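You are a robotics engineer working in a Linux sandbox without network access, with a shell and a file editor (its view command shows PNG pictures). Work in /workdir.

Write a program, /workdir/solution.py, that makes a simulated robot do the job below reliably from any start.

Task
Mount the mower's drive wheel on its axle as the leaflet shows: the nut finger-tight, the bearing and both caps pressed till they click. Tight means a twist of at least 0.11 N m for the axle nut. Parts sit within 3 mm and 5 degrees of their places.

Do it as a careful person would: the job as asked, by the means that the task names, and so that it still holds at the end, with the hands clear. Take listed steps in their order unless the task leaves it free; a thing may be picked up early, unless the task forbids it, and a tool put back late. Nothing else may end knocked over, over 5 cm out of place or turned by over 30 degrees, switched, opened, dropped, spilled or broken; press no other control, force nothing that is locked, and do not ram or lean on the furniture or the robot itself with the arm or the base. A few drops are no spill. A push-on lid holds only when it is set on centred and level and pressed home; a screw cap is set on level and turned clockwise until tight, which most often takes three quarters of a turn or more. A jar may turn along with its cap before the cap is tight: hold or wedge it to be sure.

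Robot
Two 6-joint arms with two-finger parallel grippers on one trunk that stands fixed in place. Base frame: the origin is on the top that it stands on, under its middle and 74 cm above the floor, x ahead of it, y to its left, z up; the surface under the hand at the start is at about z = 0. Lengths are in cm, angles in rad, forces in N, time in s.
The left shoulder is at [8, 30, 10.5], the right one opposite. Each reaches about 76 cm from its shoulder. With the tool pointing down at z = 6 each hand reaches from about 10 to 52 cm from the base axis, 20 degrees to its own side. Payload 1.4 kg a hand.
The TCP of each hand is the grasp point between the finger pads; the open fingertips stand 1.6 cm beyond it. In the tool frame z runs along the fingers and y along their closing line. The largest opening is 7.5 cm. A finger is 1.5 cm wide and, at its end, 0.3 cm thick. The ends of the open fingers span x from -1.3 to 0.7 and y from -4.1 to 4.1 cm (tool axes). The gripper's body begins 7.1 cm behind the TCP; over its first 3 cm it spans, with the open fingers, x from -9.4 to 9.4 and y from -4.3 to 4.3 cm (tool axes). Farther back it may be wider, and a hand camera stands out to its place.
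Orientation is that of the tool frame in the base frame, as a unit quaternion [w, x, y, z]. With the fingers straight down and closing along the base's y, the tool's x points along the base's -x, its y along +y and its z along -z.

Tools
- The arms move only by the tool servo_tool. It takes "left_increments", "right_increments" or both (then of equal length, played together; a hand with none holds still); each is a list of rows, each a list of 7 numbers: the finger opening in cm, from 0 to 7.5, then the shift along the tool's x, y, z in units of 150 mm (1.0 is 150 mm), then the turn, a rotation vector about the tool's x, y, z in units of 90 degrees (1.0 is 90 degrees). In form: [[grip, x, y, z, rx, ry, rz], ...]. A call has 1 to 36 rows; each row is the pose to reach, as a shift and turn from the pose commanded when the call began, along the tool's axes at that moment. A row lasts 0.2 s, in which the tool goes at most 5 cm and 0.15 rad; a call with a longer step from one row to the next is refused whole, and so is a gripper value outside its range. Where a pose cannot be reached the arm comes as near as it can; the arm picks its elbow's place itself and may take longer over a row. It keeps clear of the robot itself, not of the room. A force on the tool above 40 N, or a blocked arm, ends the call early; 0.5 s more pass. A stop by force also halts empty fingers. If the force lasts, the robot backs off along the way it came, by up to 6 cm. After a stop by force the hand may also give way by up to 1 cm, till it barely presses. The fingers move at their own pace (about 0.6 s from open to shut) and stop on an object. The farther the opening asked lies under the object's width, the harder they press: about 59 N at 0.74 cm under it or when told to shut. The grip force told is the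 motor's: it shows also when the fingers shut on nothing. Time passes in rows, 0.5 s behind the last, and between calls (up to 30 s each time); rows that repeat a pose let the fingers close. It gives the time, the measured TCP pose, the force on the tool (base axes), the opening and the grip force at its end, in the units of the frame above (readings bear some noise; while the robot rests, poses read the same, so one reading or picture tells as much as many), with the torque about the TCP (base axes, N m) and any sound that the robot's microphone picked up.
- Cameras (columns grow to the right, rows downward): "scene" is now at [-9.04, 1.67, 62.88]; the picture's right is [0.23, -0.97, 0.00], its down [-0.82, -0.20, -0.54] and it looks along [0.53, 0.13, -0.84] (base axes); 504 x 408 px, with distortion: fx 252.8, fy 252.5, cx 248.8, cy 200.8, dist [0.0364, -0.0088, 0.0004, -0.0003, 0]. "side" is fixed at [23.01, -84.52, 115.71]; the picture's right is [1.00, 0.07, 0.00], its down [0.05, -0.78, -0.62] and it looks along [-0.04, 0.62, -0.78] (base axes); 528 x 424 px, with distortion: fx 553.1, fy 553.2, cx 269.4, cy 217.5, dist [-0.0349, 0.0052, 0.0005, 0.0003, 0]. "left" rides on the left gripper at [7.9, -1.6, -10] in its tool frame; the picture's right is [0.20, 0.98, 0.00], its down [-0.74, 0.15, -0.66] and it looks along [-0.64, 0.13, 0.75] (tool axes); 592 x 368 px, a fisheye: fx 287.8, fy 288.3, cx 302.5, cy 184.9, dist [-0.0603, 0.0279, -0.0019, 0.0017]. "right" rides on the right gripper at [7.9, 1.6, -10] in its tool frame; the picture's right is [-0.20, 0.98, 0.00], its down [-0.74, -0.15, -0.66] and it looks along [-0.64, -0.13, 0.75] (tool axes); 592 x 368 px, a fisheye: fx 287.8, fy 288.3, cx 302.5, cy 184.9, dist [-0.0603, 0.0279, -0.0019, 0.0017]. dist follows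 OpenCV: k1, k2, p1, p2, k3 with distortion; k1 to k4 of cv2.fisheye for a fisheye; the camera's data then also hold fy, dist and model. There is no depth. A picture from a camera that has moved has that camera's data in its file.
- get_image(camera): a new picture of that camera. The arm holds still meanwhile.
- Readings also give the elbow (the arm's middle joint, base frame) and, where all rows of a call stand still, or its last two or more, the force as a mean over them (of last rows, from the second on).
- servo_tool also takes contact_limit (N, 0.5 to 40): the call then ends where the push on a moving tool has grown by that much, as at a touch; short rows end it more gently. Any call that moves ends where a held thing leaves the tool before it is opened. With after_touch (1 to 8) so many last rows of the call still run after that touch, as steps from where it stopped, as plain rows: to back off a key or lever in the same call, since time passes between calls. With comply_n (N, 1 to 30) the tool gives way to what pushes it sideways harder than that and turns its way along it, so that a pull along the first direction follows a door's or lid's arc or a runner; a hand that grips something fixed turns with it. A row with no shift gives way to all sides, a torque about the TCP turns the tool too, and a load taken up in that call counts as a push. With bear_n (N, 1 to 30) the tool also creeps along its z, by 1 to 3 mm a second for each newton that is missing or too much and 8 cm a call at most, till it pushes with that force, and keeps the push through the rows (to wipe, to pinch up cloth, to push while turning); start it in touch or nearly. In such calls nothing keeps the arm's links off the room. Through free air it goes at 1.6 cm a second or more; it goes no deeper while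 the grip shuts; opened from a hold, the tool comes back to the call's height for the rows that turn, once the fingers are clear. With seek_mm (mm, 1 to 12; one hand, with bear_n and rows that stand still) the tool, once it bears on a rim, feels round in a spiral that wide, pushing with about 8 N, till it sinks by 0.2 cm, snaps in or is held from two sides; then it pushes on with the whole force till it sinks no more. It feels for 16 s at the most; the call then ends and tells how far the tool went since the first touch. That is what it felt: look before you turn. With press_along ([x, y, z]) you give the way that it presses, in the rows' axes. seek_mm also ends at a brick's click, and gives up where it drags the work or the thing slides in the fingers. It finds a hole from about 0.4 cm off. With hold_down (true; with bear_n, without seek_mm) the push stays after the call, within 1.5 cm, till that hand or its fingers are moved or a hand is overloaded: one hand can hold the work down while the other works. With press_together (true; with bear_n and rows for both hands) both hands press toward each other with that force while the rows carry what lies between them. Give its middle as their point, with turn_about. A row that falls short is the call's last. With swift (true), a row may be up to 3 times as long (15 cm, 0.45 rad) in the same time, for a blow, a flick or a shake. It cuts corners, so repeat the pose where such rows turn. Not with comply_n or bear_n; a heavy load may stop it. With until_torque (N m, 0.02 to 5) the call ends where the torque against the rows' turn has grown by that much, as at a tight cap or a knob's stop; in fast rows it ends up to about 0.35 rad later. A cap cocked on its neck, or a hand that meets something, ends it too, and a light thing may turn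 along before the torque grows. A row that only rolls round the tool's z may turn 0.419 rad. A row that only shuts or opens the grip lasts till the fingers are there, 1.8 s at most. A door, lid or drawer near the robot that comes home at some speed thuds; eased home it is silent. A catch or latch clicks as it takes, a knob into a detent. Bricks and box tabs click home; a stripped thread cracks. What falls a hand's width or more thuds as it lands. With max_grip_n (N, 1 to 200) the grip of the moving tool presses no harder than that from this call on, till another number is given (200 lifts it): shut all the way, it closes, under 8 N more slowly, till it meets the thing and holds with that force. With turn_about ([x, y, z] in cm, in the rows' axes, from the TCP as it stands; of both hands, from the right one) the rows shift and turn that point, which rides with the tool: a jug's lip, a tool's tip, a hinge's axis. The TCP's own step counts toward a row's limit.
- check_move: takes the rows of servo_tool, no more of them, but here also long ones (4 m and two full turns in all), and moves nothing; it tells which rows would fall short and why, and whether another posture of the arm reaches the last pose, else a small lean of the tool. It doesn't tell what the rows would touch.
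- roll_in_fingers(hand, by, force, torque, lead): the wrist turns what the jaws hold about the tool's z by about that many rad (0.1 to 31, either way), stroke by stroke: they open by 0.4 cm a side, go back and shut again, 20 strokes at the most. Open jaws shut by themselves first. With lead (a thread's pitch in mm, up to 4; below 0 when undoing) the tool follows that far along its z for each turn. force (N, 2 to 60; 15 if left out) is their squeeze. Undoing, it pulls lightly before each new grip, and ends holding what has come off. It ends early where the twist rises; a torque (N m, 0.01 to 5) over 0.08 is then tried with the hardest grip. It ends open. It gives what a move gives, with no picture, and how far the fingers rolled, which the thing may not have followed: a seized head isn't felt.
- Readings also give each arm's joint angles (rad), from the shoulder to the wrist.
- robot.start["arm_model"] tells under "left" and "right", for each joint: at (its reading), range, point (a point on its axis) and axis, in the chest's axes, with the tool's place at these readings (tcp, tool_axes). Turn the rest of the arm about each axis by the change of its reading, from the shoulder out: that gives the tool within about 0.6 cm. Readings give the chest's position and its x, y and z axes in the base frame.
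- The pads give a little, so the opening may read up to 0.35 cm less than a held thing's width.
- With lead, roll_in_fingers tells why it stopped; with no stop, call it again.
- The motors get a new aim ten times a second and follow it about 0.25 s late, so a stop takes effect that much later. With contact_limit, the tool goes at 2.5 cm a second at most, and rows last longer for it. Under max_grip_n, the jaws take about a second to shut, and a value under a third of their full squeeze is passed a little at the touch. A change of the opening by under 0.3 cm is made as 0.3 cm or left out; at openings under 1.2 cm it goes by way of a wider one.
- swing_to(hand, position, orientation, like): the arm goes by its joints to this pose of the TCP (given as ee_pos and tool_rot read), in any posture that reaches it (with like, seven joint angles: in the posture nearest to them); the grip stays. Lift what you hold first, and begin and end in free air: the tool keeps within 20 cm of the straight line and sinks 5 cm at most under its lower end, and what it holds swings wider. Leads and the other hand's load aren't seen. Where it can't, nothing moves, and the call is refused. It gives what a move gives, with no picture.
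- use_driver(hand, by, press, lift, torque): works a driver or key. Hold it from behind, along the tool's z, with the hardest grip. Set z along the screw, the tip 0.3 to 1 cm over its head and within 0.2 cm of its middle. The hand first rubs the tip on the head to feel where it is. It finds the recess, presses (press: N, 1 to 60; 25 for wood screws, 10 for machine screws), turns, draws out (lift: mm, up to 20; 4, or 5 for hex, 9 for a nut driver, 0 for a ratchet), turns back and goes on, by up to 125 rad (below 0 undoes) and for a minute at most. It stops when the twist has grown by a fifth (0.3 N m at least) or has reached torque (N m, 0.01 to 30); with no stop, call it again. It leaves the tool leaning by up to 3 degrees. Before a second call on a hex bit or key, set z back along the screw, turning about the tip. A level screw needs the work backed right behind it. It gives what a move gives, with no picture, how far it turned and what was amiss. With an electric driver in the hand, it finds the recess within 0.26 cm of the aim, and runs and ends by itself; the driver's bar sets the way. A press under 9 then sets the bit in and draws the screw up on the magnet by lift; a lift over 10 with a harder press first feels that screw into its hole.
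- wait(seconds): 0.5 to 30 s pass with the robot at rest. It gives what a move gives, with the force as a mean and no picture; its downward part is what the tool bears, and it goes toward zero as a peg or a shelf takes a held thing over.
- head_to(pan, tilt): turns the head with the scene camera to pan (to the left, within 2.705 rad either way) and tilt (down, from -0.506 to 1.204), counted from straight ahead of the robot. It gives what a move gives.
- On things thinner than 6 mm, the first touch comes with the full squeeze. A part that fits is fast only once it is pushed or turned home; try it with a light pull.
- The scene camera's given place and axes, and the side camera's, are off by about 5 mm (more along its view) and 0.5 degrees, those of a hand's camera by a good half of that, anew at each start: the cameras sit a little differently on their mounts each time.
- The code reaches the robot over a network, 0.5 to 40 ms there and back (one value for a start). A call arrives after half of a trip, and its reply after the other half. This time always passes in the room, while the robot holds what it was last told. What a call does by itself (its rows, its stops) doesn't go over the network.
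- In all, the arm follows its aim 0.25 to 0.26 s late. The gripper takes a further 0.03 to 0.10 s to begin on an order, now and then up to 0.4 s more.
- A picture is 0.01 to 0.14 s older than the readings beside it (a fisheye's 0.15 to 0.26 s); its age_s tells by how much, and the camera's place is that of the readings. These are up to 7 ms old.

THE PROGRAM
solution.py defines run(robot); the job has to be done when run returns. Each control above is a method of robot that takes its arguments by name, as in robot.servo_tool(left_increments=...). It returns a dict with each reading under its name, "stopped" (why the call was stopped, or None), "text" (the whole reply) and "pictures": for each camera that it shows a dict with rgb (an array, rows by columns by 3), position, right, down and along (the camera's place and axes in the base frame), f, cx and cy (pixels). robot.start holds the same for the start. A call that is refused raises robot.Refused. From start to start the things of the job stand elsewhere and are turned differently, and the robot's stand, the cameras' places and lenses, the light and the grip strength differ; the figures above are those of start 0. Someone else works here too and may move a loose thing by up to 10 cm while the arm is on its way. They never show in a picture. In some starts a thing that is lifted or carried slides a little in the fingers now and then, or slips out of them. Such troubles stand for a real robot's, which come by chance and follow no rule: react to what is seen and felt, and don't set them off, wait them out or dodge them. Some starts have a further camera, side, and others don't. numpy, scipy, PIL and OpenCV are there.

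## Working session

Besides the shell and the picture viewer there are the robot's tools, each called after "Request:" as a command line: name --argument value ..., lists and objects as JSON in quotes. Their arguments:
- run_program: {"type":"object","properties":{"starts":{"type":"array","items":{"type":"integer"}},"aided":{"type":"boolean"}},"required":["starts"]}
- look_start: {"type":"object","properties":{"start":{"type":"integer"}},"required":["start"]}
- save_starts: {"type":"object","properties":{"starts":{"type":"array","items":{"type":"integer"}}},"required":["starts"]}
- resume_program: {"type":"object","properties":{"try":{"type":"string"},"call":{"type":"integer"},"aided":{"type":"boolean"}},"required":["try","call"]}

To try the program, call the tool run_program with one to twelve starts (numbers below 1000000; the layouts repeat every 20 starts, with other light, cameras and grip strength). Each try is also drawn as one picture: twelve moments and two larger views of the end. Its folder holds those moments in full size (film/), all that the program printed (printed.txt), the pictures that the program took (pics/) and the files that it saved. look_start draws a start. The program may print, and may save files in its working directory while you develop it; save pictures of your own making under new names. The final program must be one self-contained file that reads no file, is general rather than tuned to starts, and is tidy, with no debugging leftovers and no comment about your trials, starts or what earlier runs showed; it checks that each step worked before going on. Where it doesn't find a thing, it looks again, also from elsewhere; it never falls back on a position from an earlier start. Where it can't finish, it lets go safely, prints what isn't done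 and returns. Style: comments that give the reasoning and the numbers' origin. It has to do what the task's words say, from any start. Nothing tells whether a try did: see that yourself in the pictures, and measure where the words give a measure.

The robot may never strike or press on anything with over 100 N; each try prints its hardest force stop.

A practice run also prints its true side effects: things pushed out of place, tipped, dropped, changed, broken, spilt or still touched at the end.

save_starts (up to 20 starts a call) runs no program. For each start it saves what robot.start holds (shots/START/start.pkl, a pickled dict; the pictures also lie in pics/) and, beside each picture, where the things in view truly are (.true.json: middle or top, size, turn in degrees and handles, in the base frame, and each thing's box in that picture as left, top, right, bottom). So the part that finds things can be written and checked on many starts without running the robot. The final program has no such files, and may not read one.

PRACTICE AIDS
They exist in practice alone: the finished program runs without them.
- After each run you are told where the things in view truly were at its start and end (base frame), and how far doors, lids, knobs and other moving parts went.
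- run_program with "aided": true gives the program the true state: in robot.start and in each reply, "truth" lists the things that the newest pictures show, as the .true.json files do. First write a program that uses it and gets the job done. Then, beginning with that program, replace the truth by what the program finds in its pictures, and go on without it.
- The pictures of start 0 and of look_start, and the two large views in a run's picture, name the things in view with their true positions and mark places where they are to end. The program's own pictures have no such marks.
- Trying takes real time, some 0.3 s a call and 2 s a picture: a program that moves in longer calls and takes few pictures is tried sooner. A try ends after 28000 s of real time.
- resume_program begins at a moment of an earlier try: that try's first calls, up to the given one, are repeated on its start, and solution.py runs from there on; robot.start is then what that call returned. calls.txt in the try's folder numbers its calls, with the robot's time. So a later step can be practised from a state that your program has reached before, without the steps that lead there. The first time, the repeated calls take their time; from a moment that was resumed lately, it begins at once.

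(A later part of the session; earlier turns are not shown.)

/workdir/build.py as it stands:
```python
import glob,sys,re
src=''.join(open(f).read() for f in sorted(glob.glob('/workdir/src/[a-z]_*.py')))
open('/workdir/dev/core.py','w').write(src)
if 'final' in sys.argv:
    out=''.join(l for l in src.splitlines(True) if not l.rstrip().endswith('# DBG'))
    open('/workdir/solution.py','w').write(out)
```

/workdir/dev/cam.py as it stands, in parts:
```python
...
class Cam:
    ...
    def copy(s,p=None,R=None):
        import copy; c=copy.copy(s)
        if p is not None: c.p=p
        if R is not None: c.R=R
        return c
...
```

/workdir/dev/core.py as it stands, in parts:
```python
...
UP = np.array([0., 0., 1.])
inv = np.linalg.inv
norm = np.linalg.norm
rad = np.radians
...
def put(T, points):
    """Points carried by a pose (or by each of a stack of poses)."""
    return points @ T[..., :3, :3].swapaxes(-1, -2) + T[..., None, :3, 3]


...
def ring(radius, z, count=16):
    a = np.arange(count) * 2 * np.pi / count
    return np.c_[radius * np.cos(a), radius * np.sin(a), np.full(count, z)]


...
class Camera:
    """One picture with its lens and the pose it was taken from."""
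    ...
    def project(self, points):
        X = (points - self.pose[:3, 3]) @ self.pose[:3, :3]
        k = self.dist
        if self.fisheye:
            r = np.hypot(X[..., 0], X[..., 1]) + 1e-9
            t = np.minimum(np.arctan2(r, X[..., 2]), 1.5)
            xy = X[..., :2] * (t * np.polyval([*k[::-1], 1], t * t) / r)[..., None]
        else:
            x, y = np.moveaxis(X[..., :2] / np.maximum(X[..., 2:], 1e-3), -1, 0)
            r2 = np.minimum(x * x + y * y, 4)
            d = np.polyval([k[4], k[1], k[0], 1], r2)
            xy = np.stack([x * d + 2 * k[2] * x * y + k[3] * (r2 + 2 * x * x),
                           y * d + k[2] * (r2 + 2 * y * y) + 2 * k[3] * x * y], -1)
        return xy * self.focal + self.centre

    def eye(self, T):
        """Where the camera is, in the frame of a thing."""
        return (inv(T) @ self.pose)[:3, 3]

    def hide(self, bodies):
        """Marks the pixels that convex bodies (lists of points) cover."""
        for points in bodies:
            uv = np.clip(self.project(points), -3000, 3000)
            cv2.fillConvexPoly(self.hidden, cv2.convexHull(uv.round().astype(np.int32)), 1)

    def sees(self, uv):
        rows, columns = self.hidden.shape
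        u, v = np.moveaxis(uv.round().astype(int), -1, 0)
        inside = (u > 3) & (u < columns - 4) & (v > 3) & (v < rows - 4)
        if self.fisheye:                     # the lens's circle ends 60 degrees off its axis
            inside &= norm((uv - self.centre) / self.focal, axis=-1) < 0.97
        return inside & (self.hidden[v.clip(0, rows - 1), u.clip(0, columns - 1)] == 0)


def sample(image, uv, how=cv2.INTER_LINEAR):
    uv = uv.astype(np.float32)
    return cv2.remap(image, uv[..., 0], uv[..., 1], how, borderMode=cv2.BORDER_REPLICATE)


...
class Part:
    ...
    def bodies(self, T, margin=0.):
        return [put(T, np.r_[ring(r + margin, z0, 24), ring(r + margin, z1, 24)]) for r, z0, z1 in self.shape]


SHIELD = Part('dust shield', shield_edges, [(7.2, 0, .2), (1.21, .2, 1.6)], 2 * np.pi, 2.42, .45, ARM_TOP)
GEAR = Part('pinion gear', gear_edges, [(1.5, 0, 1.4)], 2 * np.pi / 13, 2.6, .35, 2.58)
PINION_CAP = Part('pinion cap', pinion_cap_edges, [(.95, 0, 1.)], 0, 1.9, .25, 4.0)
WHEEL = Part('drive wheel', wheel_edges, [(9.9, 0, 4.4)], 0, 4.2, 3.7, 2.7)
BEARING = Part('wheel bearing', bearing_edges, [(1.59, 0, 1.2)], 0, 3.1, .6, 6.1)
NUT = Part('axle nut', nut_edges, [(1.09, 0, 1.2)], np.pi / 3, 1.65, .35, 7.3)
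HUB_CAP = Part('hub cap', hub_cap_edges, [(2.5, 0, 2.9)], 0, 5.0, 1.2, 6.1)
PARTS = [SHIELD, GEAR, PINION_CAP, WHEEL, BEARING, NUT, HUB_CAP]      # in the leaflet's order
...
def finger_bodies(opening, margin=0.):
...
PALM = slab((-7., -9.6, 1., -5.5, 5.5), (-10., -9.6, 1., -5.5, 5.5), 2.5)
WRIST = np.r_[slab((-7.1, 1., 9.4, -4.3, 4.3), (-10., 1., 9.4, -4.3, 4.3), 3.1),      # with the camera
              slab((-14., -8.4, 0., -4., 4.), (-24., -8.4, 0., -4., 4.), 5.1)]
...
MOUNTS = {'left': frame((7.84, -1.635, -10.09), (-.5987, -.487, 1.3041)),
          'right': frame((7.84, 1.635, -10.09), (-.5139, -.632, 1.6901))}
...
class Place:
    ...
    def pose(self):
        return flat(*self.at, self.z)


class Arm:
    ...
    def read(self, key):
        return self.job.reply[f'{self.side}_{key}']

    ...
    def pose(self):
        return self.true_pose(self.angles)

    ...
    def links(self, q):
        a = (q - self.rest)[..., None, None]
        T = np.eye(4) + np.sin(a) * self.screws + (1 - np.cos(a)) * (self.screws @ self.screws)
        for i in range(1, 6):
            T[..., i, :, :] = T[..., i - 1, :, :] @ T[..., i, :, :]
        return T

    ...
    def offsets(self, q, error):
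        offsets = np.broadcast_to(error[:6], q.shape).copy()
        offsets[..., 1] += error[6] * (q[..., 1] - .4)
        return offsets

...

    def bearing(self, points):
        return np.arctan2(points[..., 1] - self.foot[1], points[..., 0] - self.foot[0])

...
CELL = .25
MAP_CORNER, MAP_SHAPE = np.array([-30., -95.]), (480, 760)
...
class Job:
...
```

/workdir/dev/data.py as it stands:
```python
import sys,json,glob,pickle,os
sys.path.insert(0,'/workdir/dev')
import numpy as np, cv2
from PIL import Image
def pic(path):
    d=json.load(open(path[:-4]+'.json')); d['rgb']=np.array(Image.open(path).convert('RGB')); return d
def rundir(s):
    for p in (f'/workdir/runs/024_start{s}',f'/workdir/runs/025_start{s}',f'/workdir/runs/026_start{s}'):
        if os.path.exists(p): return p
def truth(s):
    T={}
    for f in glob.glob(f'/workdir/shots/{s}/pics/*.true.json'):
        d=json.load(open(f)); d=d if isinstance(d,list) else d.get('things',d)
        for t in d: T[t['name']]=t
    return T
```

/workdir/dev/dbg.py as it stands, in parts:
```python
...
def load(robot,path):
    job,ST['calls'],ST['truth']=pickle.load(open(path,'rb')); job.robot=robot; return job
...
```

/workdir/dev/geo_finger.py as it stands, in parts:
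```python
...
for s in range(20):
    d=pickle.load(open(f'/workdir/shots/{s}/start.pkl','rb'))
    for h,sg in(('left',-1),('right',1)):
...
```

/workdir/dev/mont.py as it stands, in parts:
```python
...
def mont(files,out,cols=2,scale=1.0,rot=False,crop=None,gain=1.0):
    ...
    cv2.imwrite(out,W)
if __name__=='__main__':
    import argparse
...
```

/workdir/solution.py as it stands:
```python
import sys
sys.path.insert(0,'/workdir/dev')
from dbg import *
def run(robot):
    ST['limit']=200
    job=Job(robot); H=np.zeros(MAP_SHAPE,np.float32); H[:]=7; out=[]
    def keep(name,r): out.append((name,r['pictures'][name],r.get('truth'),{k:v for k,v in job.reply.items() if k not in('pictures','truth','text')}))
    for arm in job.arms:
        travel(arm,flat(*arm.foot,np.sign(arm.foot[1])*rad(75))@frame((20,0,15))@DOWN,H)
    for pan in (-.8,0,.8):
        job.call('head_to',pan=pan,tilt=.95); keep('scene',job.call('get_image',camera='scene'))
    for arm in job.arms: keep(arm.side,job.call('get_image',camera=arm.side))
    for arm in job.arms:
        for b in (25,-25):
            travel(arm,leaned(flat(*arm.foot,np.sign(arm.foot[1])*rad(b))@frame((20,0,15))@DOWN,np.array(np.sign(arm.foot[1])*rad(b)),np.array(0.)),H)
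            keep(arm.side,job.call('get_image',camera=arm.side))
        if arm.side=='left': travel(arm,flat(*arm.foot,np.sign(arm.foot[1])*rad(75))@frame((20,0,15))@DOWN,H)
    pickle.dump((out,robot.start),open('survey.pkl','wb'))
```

View /tmp/m1.png

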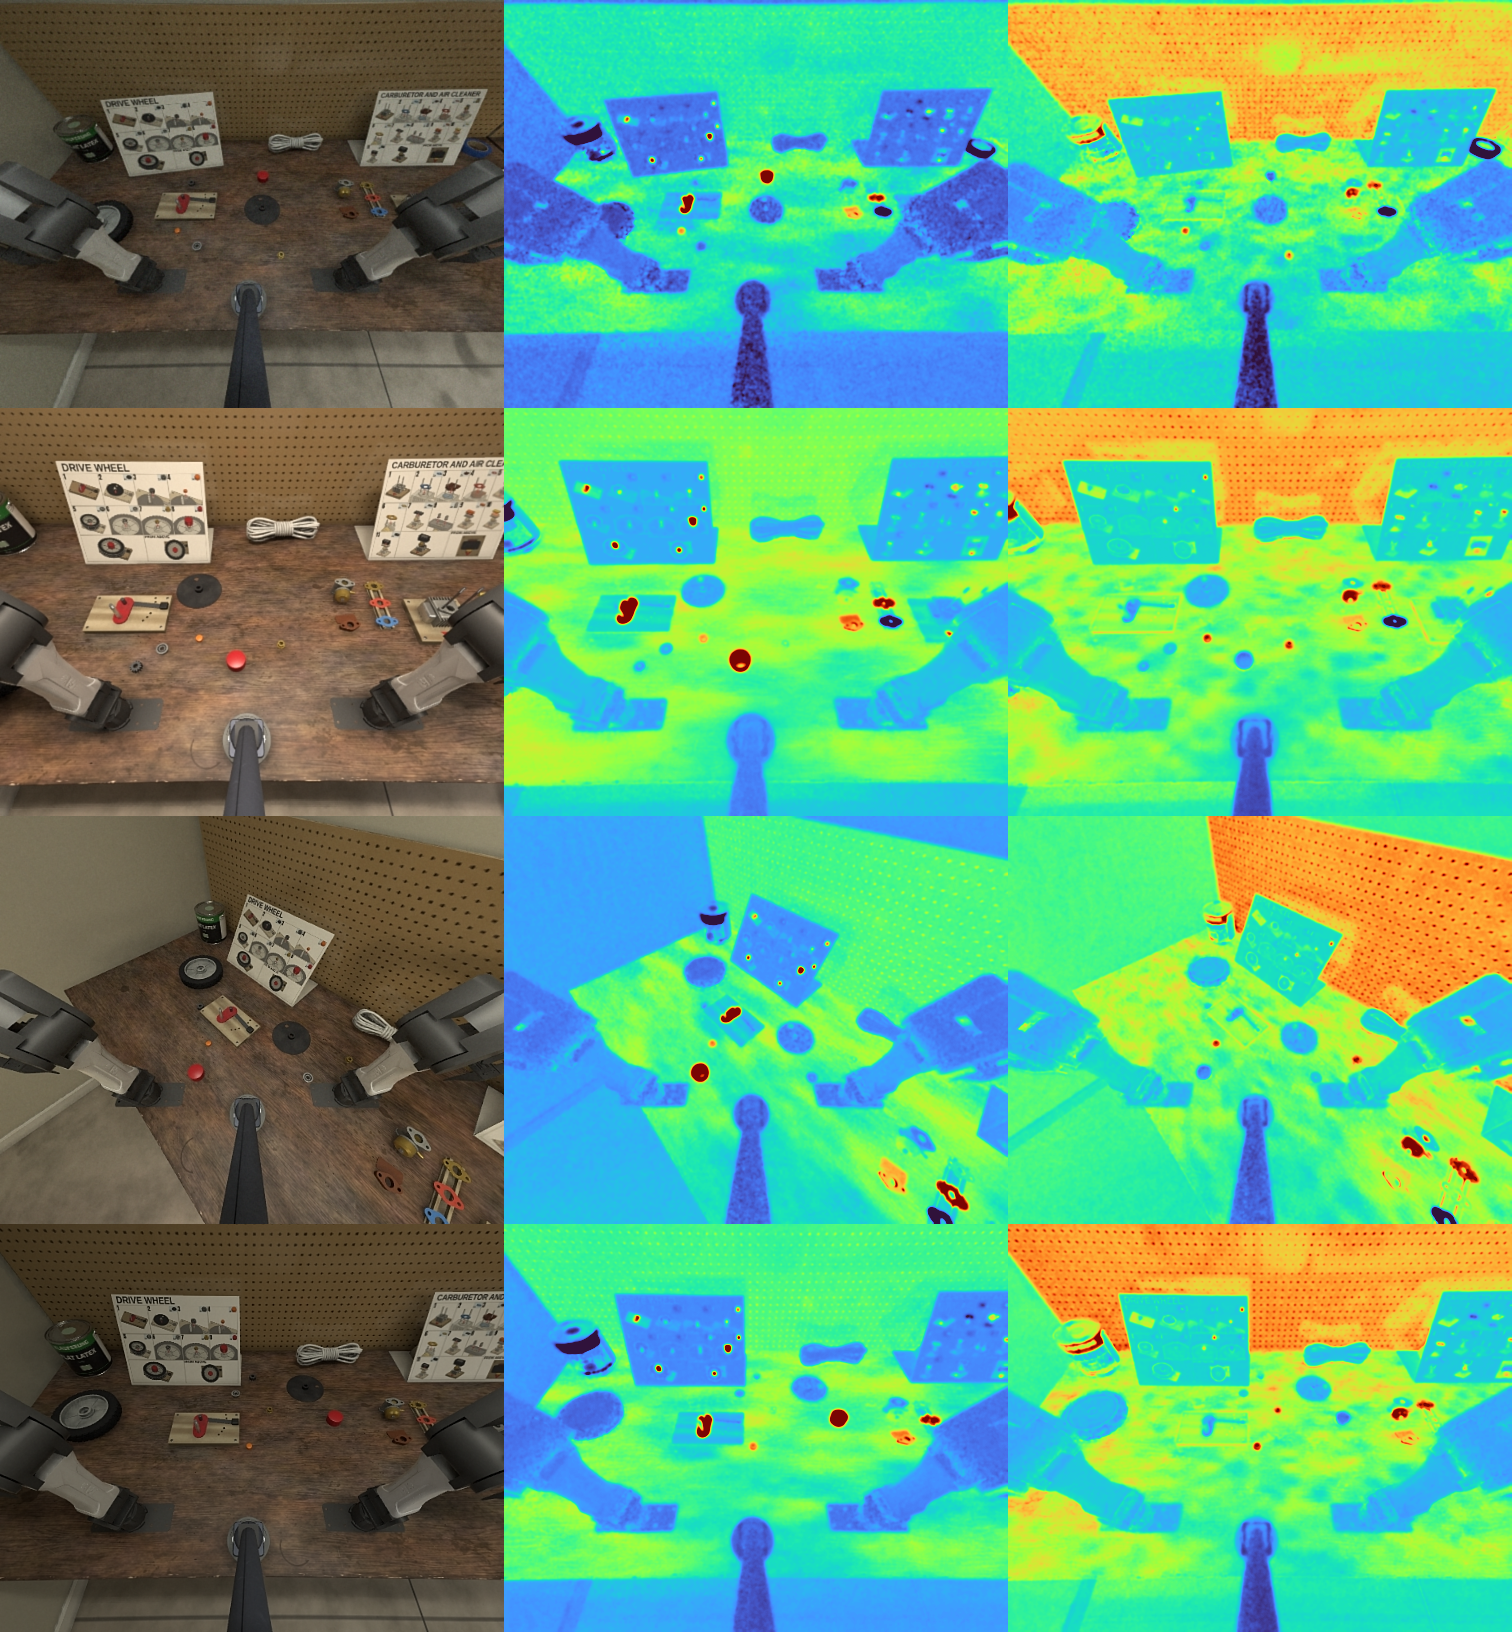

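```bash
cd /workdir && python3 build.py && cat > dev/sig.py <<'E'
import sys; sys.path.insert(0,'/workdir/dev')
from data import *
from core import *
from mont import mont
np.set_printoptions(suppress=True,precision=2,linewidth=220)
tiles={p:[] for p in PARTS}
for s in range(20):
    if s==12: continue
    T=truth(s); cam=Camera(pic(rundir(s)+'/pics/007_scene.png'))
    for p in PARTS:
        if p.name not in T: tiles[p].append(np.zeros((90,90,3),np.uint8)); continue
        c=T[p.name]['centre']; R=p.radius+3; a=np.linspace(R,-R,90)
        P=np.stack(np.broadcast_arrays(c[0]+a[:,None],c[1]+a[None,:],p.height*.7),-1)
        im=sample(cam.rgb,cam.project(P),cv2.INTER_CUBIC); im=im/np.median(cam.rgb[...,1])*80
        tiles[p].append(np.uint8(im.clip(0,255))[...,::-1])
mont([t for p in PARTS for t in tiles[p]],'/tmp/m1.png',19,1.)
E
python3 dev/sig.py; python3 - <<'E'
import pickle,numpy as np
np.set_printoptions(suppress=True,precision=2,linewidth=220)
S=pickle.load(open('/workdir/shots/3/start.pkl','rb')); m=S['arm_model']['left']
print(np.array(m['point'])+S['chest position']); print(np.array(m['axis'])); print(m['at'],m['range'],m['tcp'],S['left_elbow'],S['left_ee_pos']); print([k for k in S])
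E
```

```text
[[ 5.99 29.99  6.41]
 [ 7.99 29.97 10.5 ]
 [ 7.99 29.97 10.5 ]
 [19.26 29.88 34.38]
 [44.46 29.69 35.51]
 [48.27 29.66 28.04]
 [44.25 29.66 24.58]]
[[ 0.    0.   -1.  ]
 [ 0.01  1.    0.  ]
 [ 0.    0.    0.  ]
 [ 0.01  1.    0.  ]
 [ 0.01  1.    0.  ]
 [ 1.   -0.01 -0.02]
 [ 0.02  0.01  1.  ]]
[0.00785, 0.44104, 0.0, 1.32505, 1.39452, 1.5619, 0.0075] [[-2.58309, 3.01942], [-1.53589, 2.05949], [0.0, 0.0], [0.03491, 3.05433], [-1.53589, 1.53589], [0.03491, 3.10669], [-2.05949, 2.05949]] [39.61, 29.56, 1.07] [19.31, 29.9, 34.41] [39.6, 29.56, 11.57]
['stopped', 'text', 'time_s', 'left_ee_pos', 'left_tool_rot', 'left_force', 'left_torque', 'left_opening', 'left_gripper_force', 'left_joint angles', 'left_elbow', 'right_ee_pos', 'right_tool_rot', 'right_force', 'right_torque', 'right_opening', 'right_gripper_force', 'right_joint angles', 'right_elbow', 'chest position', 'chest axes', 'head pan, tilt', 'pictures', 'arm_model']
```

View /tmp/m1.png

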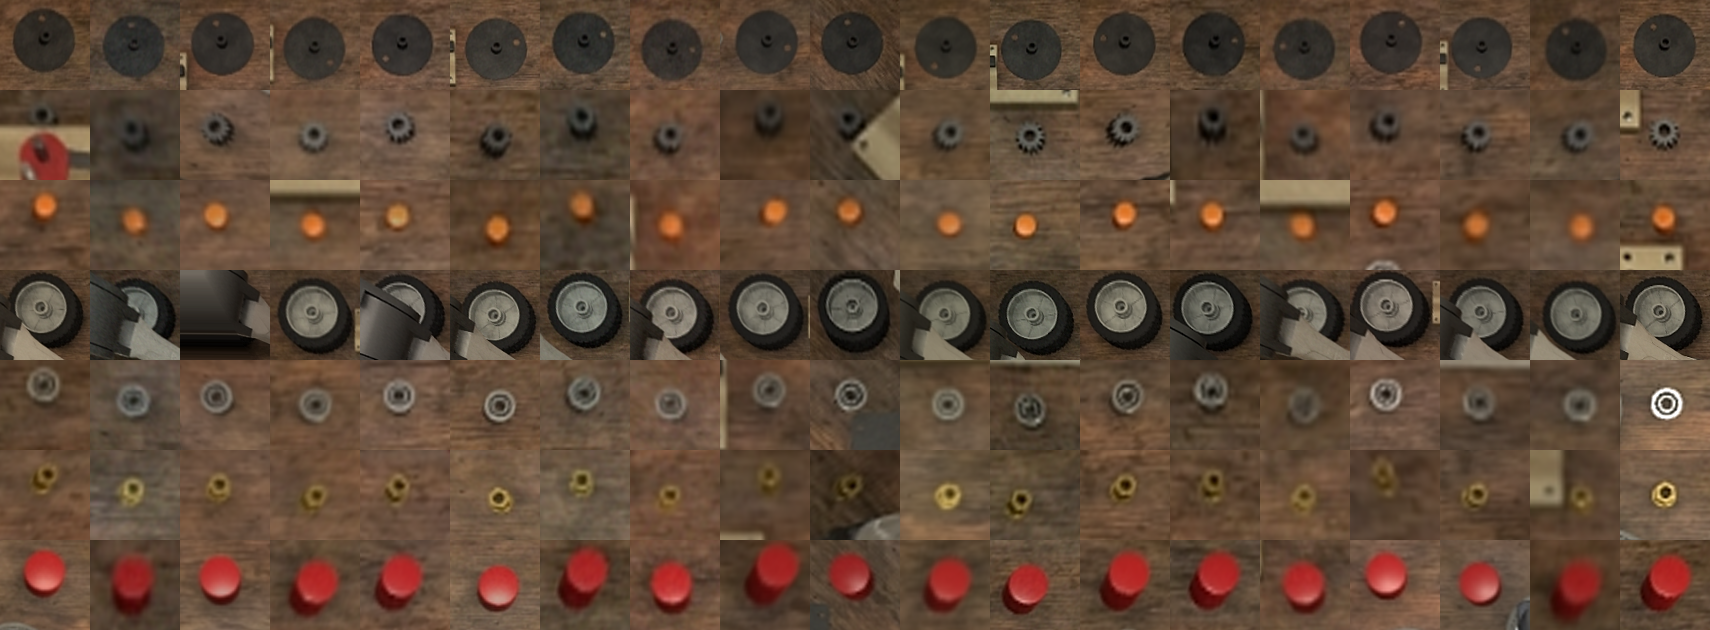

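```bash
cd /workdir && python3 - <<'E'
import re
p='src/c_arm.py'; s=open(p).read()
s=s.replace('''    def bearing(self, points):
''','''    def bodies(self, margin=0.):
        """Convex bodies that hold the arm as it stands: foot, upper arm, forearm, wrist and hand."""
        q = self.angles
        joints = put(self.links(q + self.offsets(q, self.error)), self.points[:, None])[:, 0]
        ball = np.concatenate([ring(np.cos(a), np.sin(a), 10) for a in rad([-75, -40, 0, 40, 75])])
        ends = [(joints[0] - 4 * UP, 5.), (joints[1], 5.), (joints[2], 6.), (joints[3], 4.5), (joints[5], 5.)]
        limbs = [np.r_[a + (r + margin) * ball, b + (s + margin) * ball] for (a, r), (b, s) in zip(ends, ends[1:])]
        return limbs + [put(self.pose, body) for body in finger_bodies(self.grip, margin) + [PALM, WRIST]]

    def bearing(self, points):
''')
open(p,'w').write(s)
E
python3 build.py; cat > dev/armmask.py <<'E'
import sys; sys.path.insert(0,'/workdir/dev')
from data import *
from core import *
from mont import mont
class R: pass
ims=[]
for s in (11,14,19):
    out,start=pickle.load(open(rundir(s)+'/survey.pkl','rb'))
    r=R(); r.start=start; job=Job(r)
    for p,rep in ((start['pictures']['scene'],start),(out[1][1],out[1][3]),(out[2][1],out[2][3])):
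        job.reply=rep; cam=Camera(p)
        for a in job.arms: cam.hide(a.bodies(.5))
        im=np.uint8((cam.rgb*1.4).clip(0,255))[...,::-1].copy()
        cs,_=cv2.findContours(cam.hidden,cv2.RETR_LIST,cv2.CHAIN_APPROX_NONE); cv2.drawContours(im,cs,-1,(0,255,0),1); ims.append(im)
mont(ims,'/tmp/m1.png',3,1.)
E
python3 dev/armmask.py
```

```text
(no output)
```

View /tmp/m1.png

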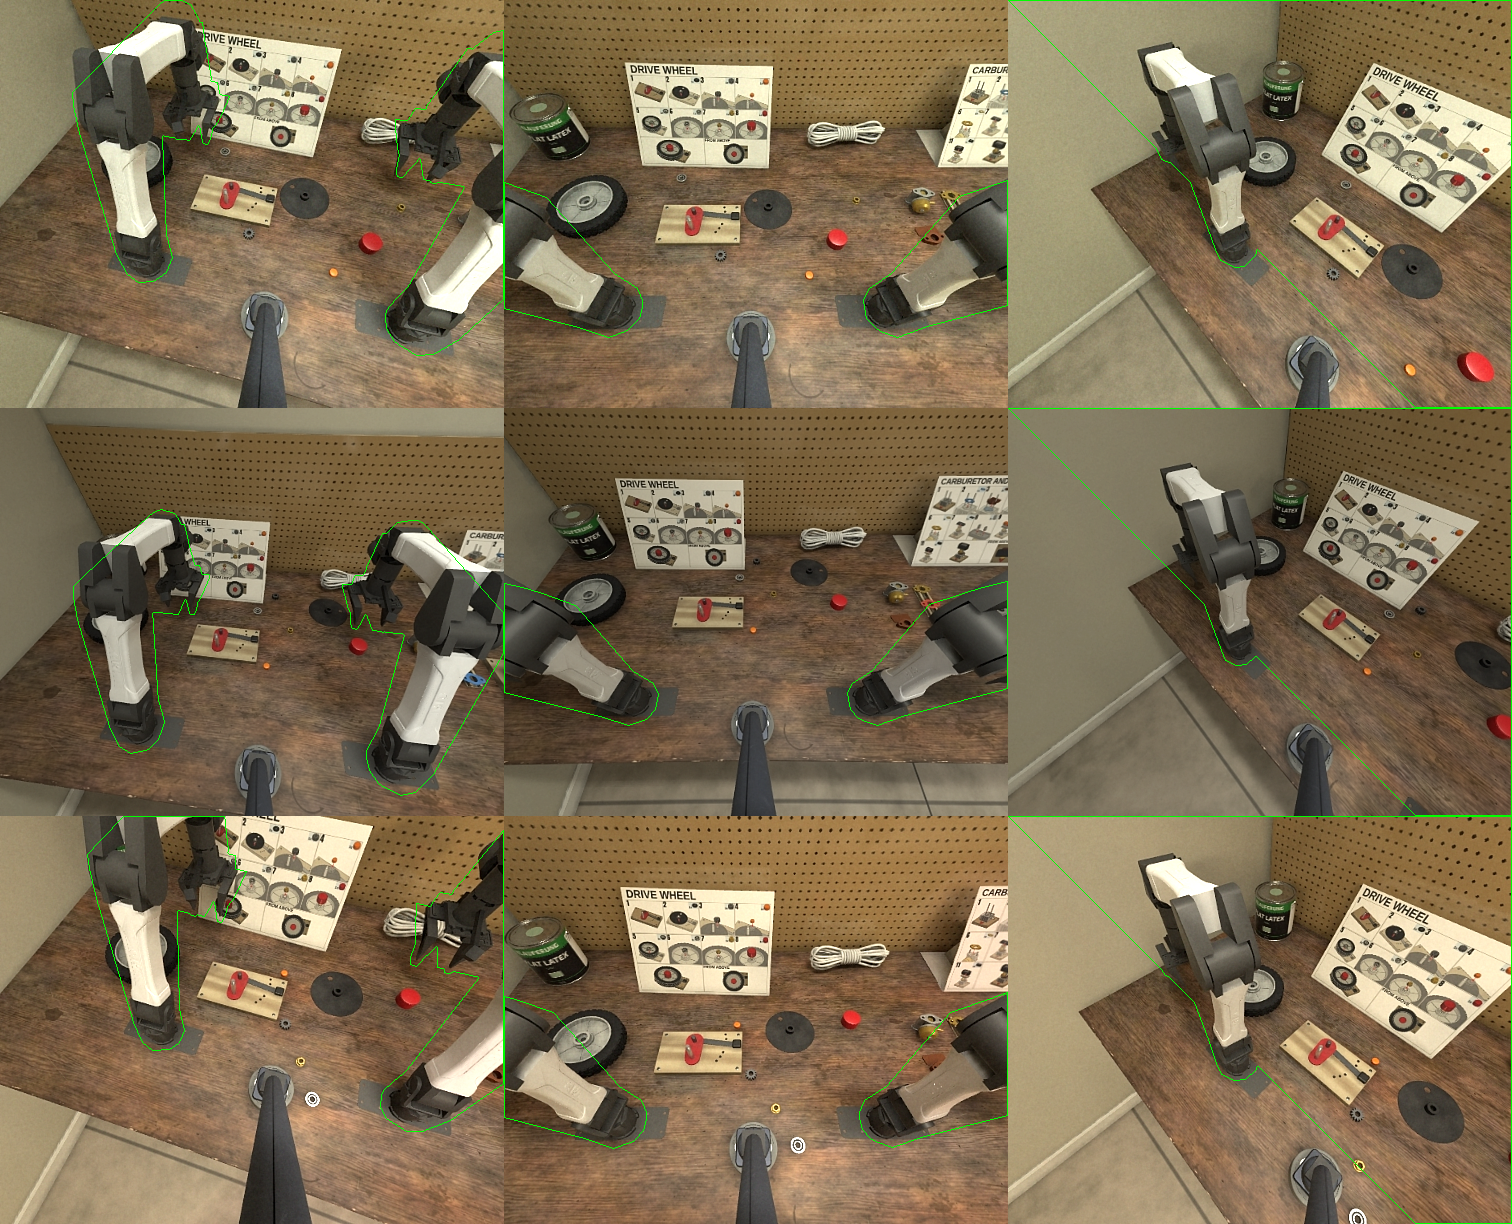

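```bash
cd /workdir && python3 - <<'E'
p='src/a_geometry.py'; s=open(p).read()
s=s.replace('''        for points in bodies:
            uv = np.clip(self.project(points), -3000, 3000)
            cv2.fillConvexPoly(self.hidden, cv2.convexHull(uv.round().astype(np.int32)), 1)
''','''        for points in bodies:
            way = points - self.pose[:3, 3]
            ahead = self.fisheye | (way @ self.pose[:3, 2] > .2 * norm(way, axis=1))
            if ahead.any():
                cv2.fillConvexPoly(self.hidden, cv2.convexHull(self.project(points[ahead]).round().astype(np.int32)), 1)
''')
s=s.replace('''        inside = (u > 3) & (u < columns - 4) & (v > 3) & (v < rows - 4)
''','''        inside = (u > 3) & (u < columns - 4) & (v > 3) & (v < rows - 4)
''')
s=s.replace("x, y = np.moveaxis(X[..., :2] / np.maximum(X[..., 2:], 1e-3), -1, 0)","x, y = np.moveaxis((X[..., :2] / np.maximum(X[..., 2:], 1e-3)).clip(-9, 9), -1, 0)")
open(p,'w').write(s)
p='src/c_arm.py'; s=open(p).read()
s=s.replace('''        ends = [(joints[0] - 4 * UP, 5.), (joints[1], 5.), (joints[2], 6.), (joints[3], 4.5), (joints[5], 5.)]
''','''        ends = [(joints[0] - 4 * UP, 4.8), (joints[1], 4.5), (.45 * joints[1] + .55 * joints[2], 3.4), (joints[2], 6.2),
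                (joints[3], 4.), (joints[5], 4.5)]
''')
open(p,'w').write(s)
E
cat > src/e_finding.py <<'E'


# ---------------------------------------------------------------- finding things by their colour

STEP = 2 * CELL
GRID = np.stack(np.meshgrid(*(c + STEP * np.arange(n // 2) for c, n in zip(MAP_CORNER, MAP_SHAPE)), 0., indexing='ij'), -1)[:, :, 0]


def ramp(value, zero, one):
    return np.clip((value - zero) / (one - zero), 0, 1)


def mean_over(values, weights, inner, outer):
    """Weighted mean over a ring (radii in cm) round each cell, and the share of the ring that had weight."""
    a = STEP * np.arange(-int(outer / STEP) - 1, int(outer / STEP) + 2)
    r = np.hypot(a, a[:, None])
    kernel = ramp(r, outer + STEP / 2, outer - STEP / 2) * (ramp(r, inner - STEP / 2, inner + STEP / 2) if inner else 1)
    kernel, weights = np.float32(kernel / kernel.sum()), np.float32(weights)
    share = cv2.filter2D(weights, -1, kernel)
    stretch = (..., None) if values.ndim == 3 else ...
    return cv2.filter2D(np.float32(values) * weights[stretch], -1, kernel) / np.maximum(share, .02)[stretch], share


class Plan:
    """A picture laid flat on the bench.

    Colours are logarithms (red over green, green over blue, brightness) counted from those of the
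    bare wood, which makes them independent of the light and of the camera's colour cast."""

    def __init__(self, cam):
        self.cam, self.eye = cam, cam.pose[:3, 3]
        light = np.log(cv2.GaussianBlur(cam.rgb, (0, 0), 1.2 if cam.fisheye else .6) + 4)
        tones = np.dstack([light[..., 0] - light[..., 1], light[..., 1] - light[..., 2], light.mean(-1)])
        uv = cam.project(GRID)
        self.seen = cam.sees(uv) & (norm(GRID - self.eye, axis=-1) < 3.2 * self.eye[2])
        near_by = sample(tones, uv)[self.seen & (norm(GRID - (10, 0, 0), axis=-1) < 62) & (GRID[..., 0] > -10)]
        tones -= np.median(near_by[near_by[:, 0] > np.percentile(near_by[:, 0], 90) - .15], axis=0)
        self.tones = sample(tones, uv)
        red, yellow, _ = cv2.split(cv2.GaussianBlur(tones, (0, 0), 1.))
        self.wood_pixels = np.uint8((red > -.125) & (red < .2) & (yellow - red < .2) & (yellow - red > -.2))
        self.wood = self.seen & (sample(self.wood_pixels, uv, cv2.INTER_NEAREST) > 0)
E
python3 build.py; cat > dev/plans.py <<'E'
import sys; sys.path.insert(0,'/workdir/dev')
from data import *
from core import *
from mont import mont
np.set_printoptions(suppress=True,precision=2,linewidth=220)
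class R: pass
PARK=pickle.load(open(rundir(11)+'/survey.pkl','rb'))[0][1][3]
def setup(s):
    r=R(); r.start=pickle.load(open(f'/workdir/shots/{s}/start.pkl','rb')); return Job(r)
def cams(s,job):
    d=rundir(s)+'/pics/'; out=[]
    for f in sorted(glob.glob(d+'*.png')):
        n=os.path.basename(f)[:-4]
        if 'side' in n: continue
        cam=Camera(pic(f)); cam.name=n
        job.reply=job.robot.start if n.startswith('000') else PARK
        if 'scene' in n:
            for a in job.arms: cam.hide(a.bodies(.5))
        else:
            tool=cam.pose@inv(MOUNTS[n[4:]]); cam.hide(put(tool,b) for b in finger_bodies(7.5,.3)+[PALM])
        out.append(cam)
    return out
def top(plan):
    im=np.uint8((sample(plan.cam.rgb,plan.cam.project(GRID))*1.5).clip(0,255))[...,::-1].copy()
    im[~plan.seen]=0; im[plan.seen&~plan.wood,1]=200
    return im[::-1,::-1]
if __name__=='__main__':
    ims=[]
    for s in map(int,sys.argv[1:]):
        job=setup(s); c={c.name:c for c in cams(s,job)}
        ims+=[top(Plan(c[n])) for n in ('000_scene','005_scene','007_scene','009_scene','010_left') if n in c]
    mont(ims,'/tmp/m1.png',5,1.)
E
python3 dev/plans.py 1 2 6 9 14 19
```

```text
(no output)
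```

View /tmp/m1.png

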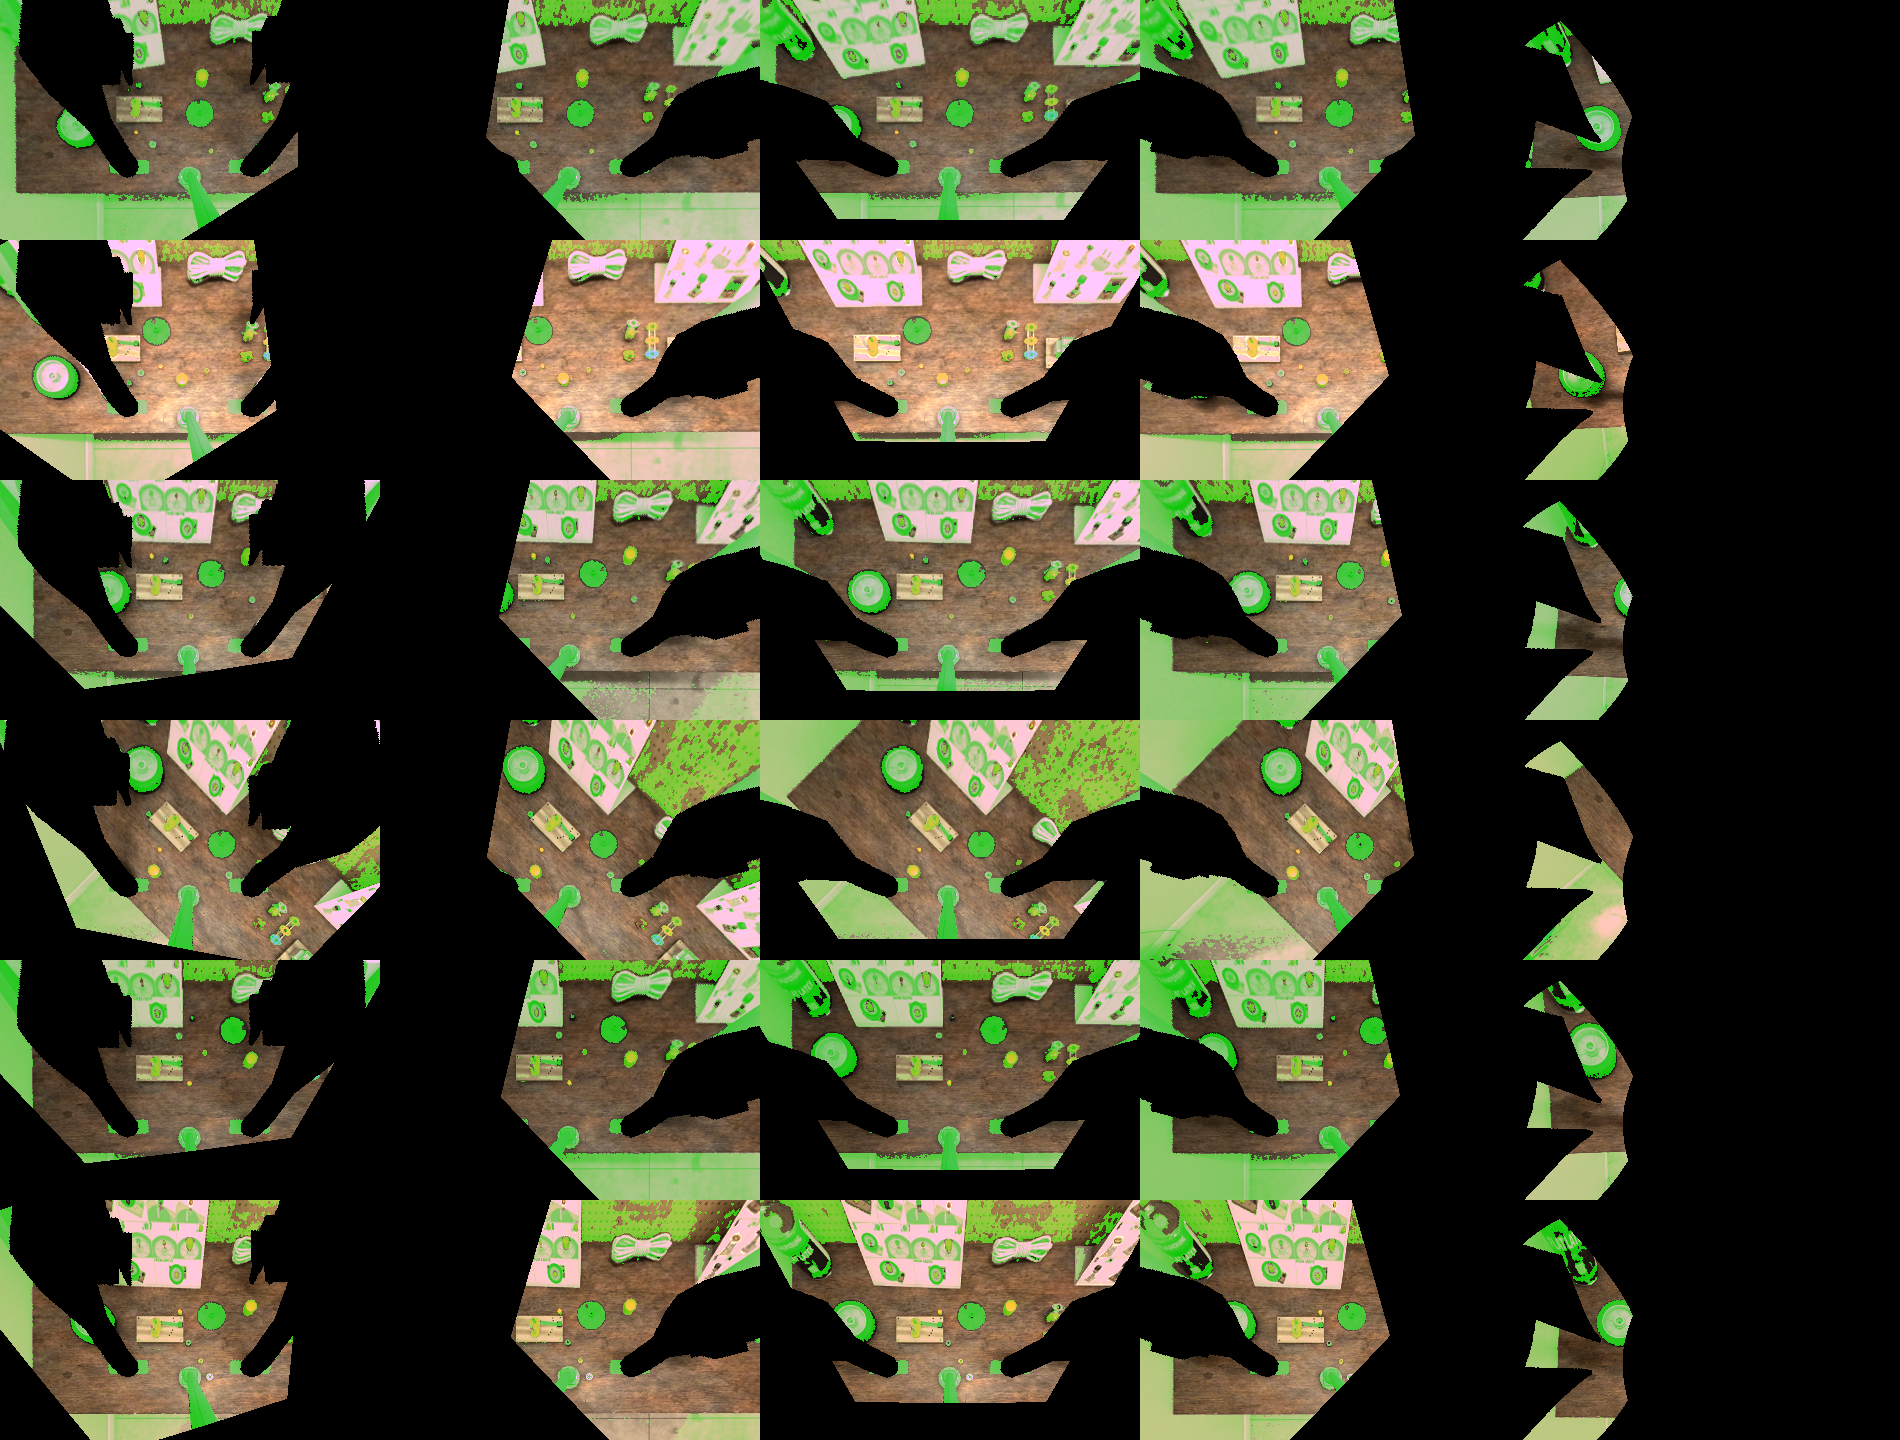

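```bash
cd /workdir && python3 - <<'E'
p='src/e_finding.py'; s=open(p).read()
s=s.replace('''        self.wood_pixels = np.uint8((red > -.125) & (red < .2) & (yellow - red < .2) & (yellow - red > -.2))
''','''        pegboard = cv2.GaussianBlur((yellow - red).clip(-.2, .25), (0, 0), 2.5) > .105
        self.wood_pixels = np.uint8((red > -.125) & (red < .2) & (np.abs(yellow - red) < .2) & ~pegboard)
''')
s+='''
    def blobs(self, part):
        """Colour of a disc of the part's size at each cell, against the wood round it."""
        scale = self.eye[2] / (self.eye[2] - .6 * part.height)
        radius = scale * part.radius
        inside, visible = mean_over(self.tones, self.seen, 0, .8 * radius)
        clear = radius + .6 * part.height + .5
        around, wood = mean_over(self.tones, self.wood, clear, clear + 1.5)
        known = mean_over(self.seen, np.ones_like(self.seen), clear, clear + 1.5)[0]
        return inside - around, visible, wood / np.maximum(known, .3), self.eye + (GRID - self.eye) / scale
'''
open(p,'w').write(s)
E
python3 build.py; cat > dev/sig2.py <<'E'
from plans import *
rows={p:[] for p in PARTS}
want={SHIELD:(-1,0,0),GEAR:(-1,-.5,-.1),BEARING:(-1,-.5,0),WHEEL:(-1,0,.2),NUT:(-.5,1,0),PINION_CAP:(1,1,.3),HUB_CAP:(1,-.3,0)}
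for s in range(20):
    job=setup(s); T=truth(s)
    for cam in cams(s,job):
        pl=Plan(cam)
        for p in PARTS:
            if p.name not in T: continue
            d,vis,wood,at=pl.blobs(p)
            m=(norm(at[...,:2]-T[p.name]['centre'][:2],axis=-1)<(3 if cam.fisheye else 2))&(vis>.95)
            if m.sum()<(80 if cam.fisheye else 40): continue
            k=np.argmax(d[m]@want[p]); rows[p].append([s,cam.fisheye,*d[m][k],wood[m][k],*(at[m][k][:2]-T[p.name]['centre'][:2]),norm(at[m][k]-pl.eye)])
pickle.dump({p.name:r for p,r in rows.items()},open('/tmp/sig.pkl','wb'))
for p,r in rows.items():
    r=np.array(r)
    for f in (0,1):
        q=r[r[:,1]==f]; print(p.name,f,len(q),*[np.percentile(q[:,k],[0,10,50,90,100]) for k in (2,3,4,5)])
E
cd dev && time python3 sig2.py
```

```text
dust shield 0 74 [-0.24 -0.23 -0.21 -0.2  -0.19] [-0.23 -0.21 -0.2  -0.19 -0.17] [-0.56 -0.49 -0.43 -0.4  -0.37] [0.92 0.95 1.   1.   1.  ]
dust shield 1 9 [-0.23 -0.22 -0.21 -0.2  -0.19] [-0.21 -0.21 -0.2  -0.19 -0.19] [-0.53 -0.53 -0.51 -0.44 -0.38] [0.95 0.97 1.   1.   1.  ]
pinion gear 0 73 [-0.21 -0.18 -0.16 -0.12 -0.07] [-0.22 -0.17 -0.14 -0.11 -0.08] [-0.53 -0.4  -0.26 -0.16 -0.07] [0.62 0.78 1.   1.   1.  ]
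pinion gear 1 19 [-0.23 -0.21 -0.17 -0.13 -0.11] [-0.22 -0.19 -0.15 -0.13 -0.12] [-0.73 -0.58 -0.39  0.05  0.16] [0.14 0.66 0.9  1.   1.  ]
pinion cap 0 76 [0.06 0.19 0.28 0.33 0.4 ] [0.29 0.32 0.4  0.53 0.61] [0.06 0.2  0.27 0.34 0.39] [0.59 0.85 1.   1.   1.  ]
pinion cap 1 16 [0.02 0.25 0.34 0.37 0.42] [0.04 0.5  0.65 0.75 0.82] [-0.03  0.03  0.23  0.27  0.33] [0.65 0.8  1.   1.   1.  ]
drive wheel 0 14 [-0.24 -0.23 -0.22 -0.21 -0.2 ] [-0.2  -0.19 -0.18 -0.17 -0.16] [0.42 0.43 0.49 0.59 0.62] [0.89 0.94 0.99 1.   1.  ]
drive wheel 1 8 [-0.24 -0.24 -0.23 -0.22 -0.22] [-0.21 -0.2  -0.19 -0.16 -0.16] [0.52 0.56 0.61 0.68 0.72] [0.92 0.92 0.94 1.   1.  ]
wheel bearing 0 74 [-0.22 -0.2  -0.17 -0.15 -0.13] [-0.18 -0.17 -0.13 -0.12 -0.11] [-0.13 -0.01  0.08  0.18  0.38] [0.81 0.99 1.   1.   1.  ]
wheel bearing 1 11 [-0.2  -0.18 -0.17 -0.15 -0.04] [-0.2  -0.17 -0.14 -0.12 -0.03] [-0.07 -0.01  0.06  0.15  0.23] [0.93 0.96 0.99 1.   1.  ]
axle nut 0 72 [-0.05 -0.04 -0.02  0.01  0.04] [0.31 0.34 0.39 0.5  0.64] [-0.33 -0.24 -0.09  0.05  0.18] [0.85 0.98 1.   1.   1.  ]
axle nut 1 16 [-0.05 -0.04  0.02  0.04  0.05] [0.17 0.41 0.54 0.58 0.63] [-0.47 -0.44 -0.23 -0.1  -0.09] [0.77 0.86 0.99 1.   1.  ]
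hub cap 0 66 [0.72 0.79 0.99 1.13 1.16] [-0.26 -0.24 -0.21 -0.18 -0.16] [-0.51 -0.34 -0.02  0.04  0.1 ] [0.84 0.92 0.98 1.   1.  ]
hub cap 1 14 [0.87 0.98 1.14 1.19 1.21] [-0.26 -0.24 -0.21 -0.18 -0.15] [-0.71 -0.63 -0.07  0.04  0.07] [0.65 0.78 0.94 0.99 1.  ]
real	1m1.304s
user	0m59.840s
sys	0m0.769s
```

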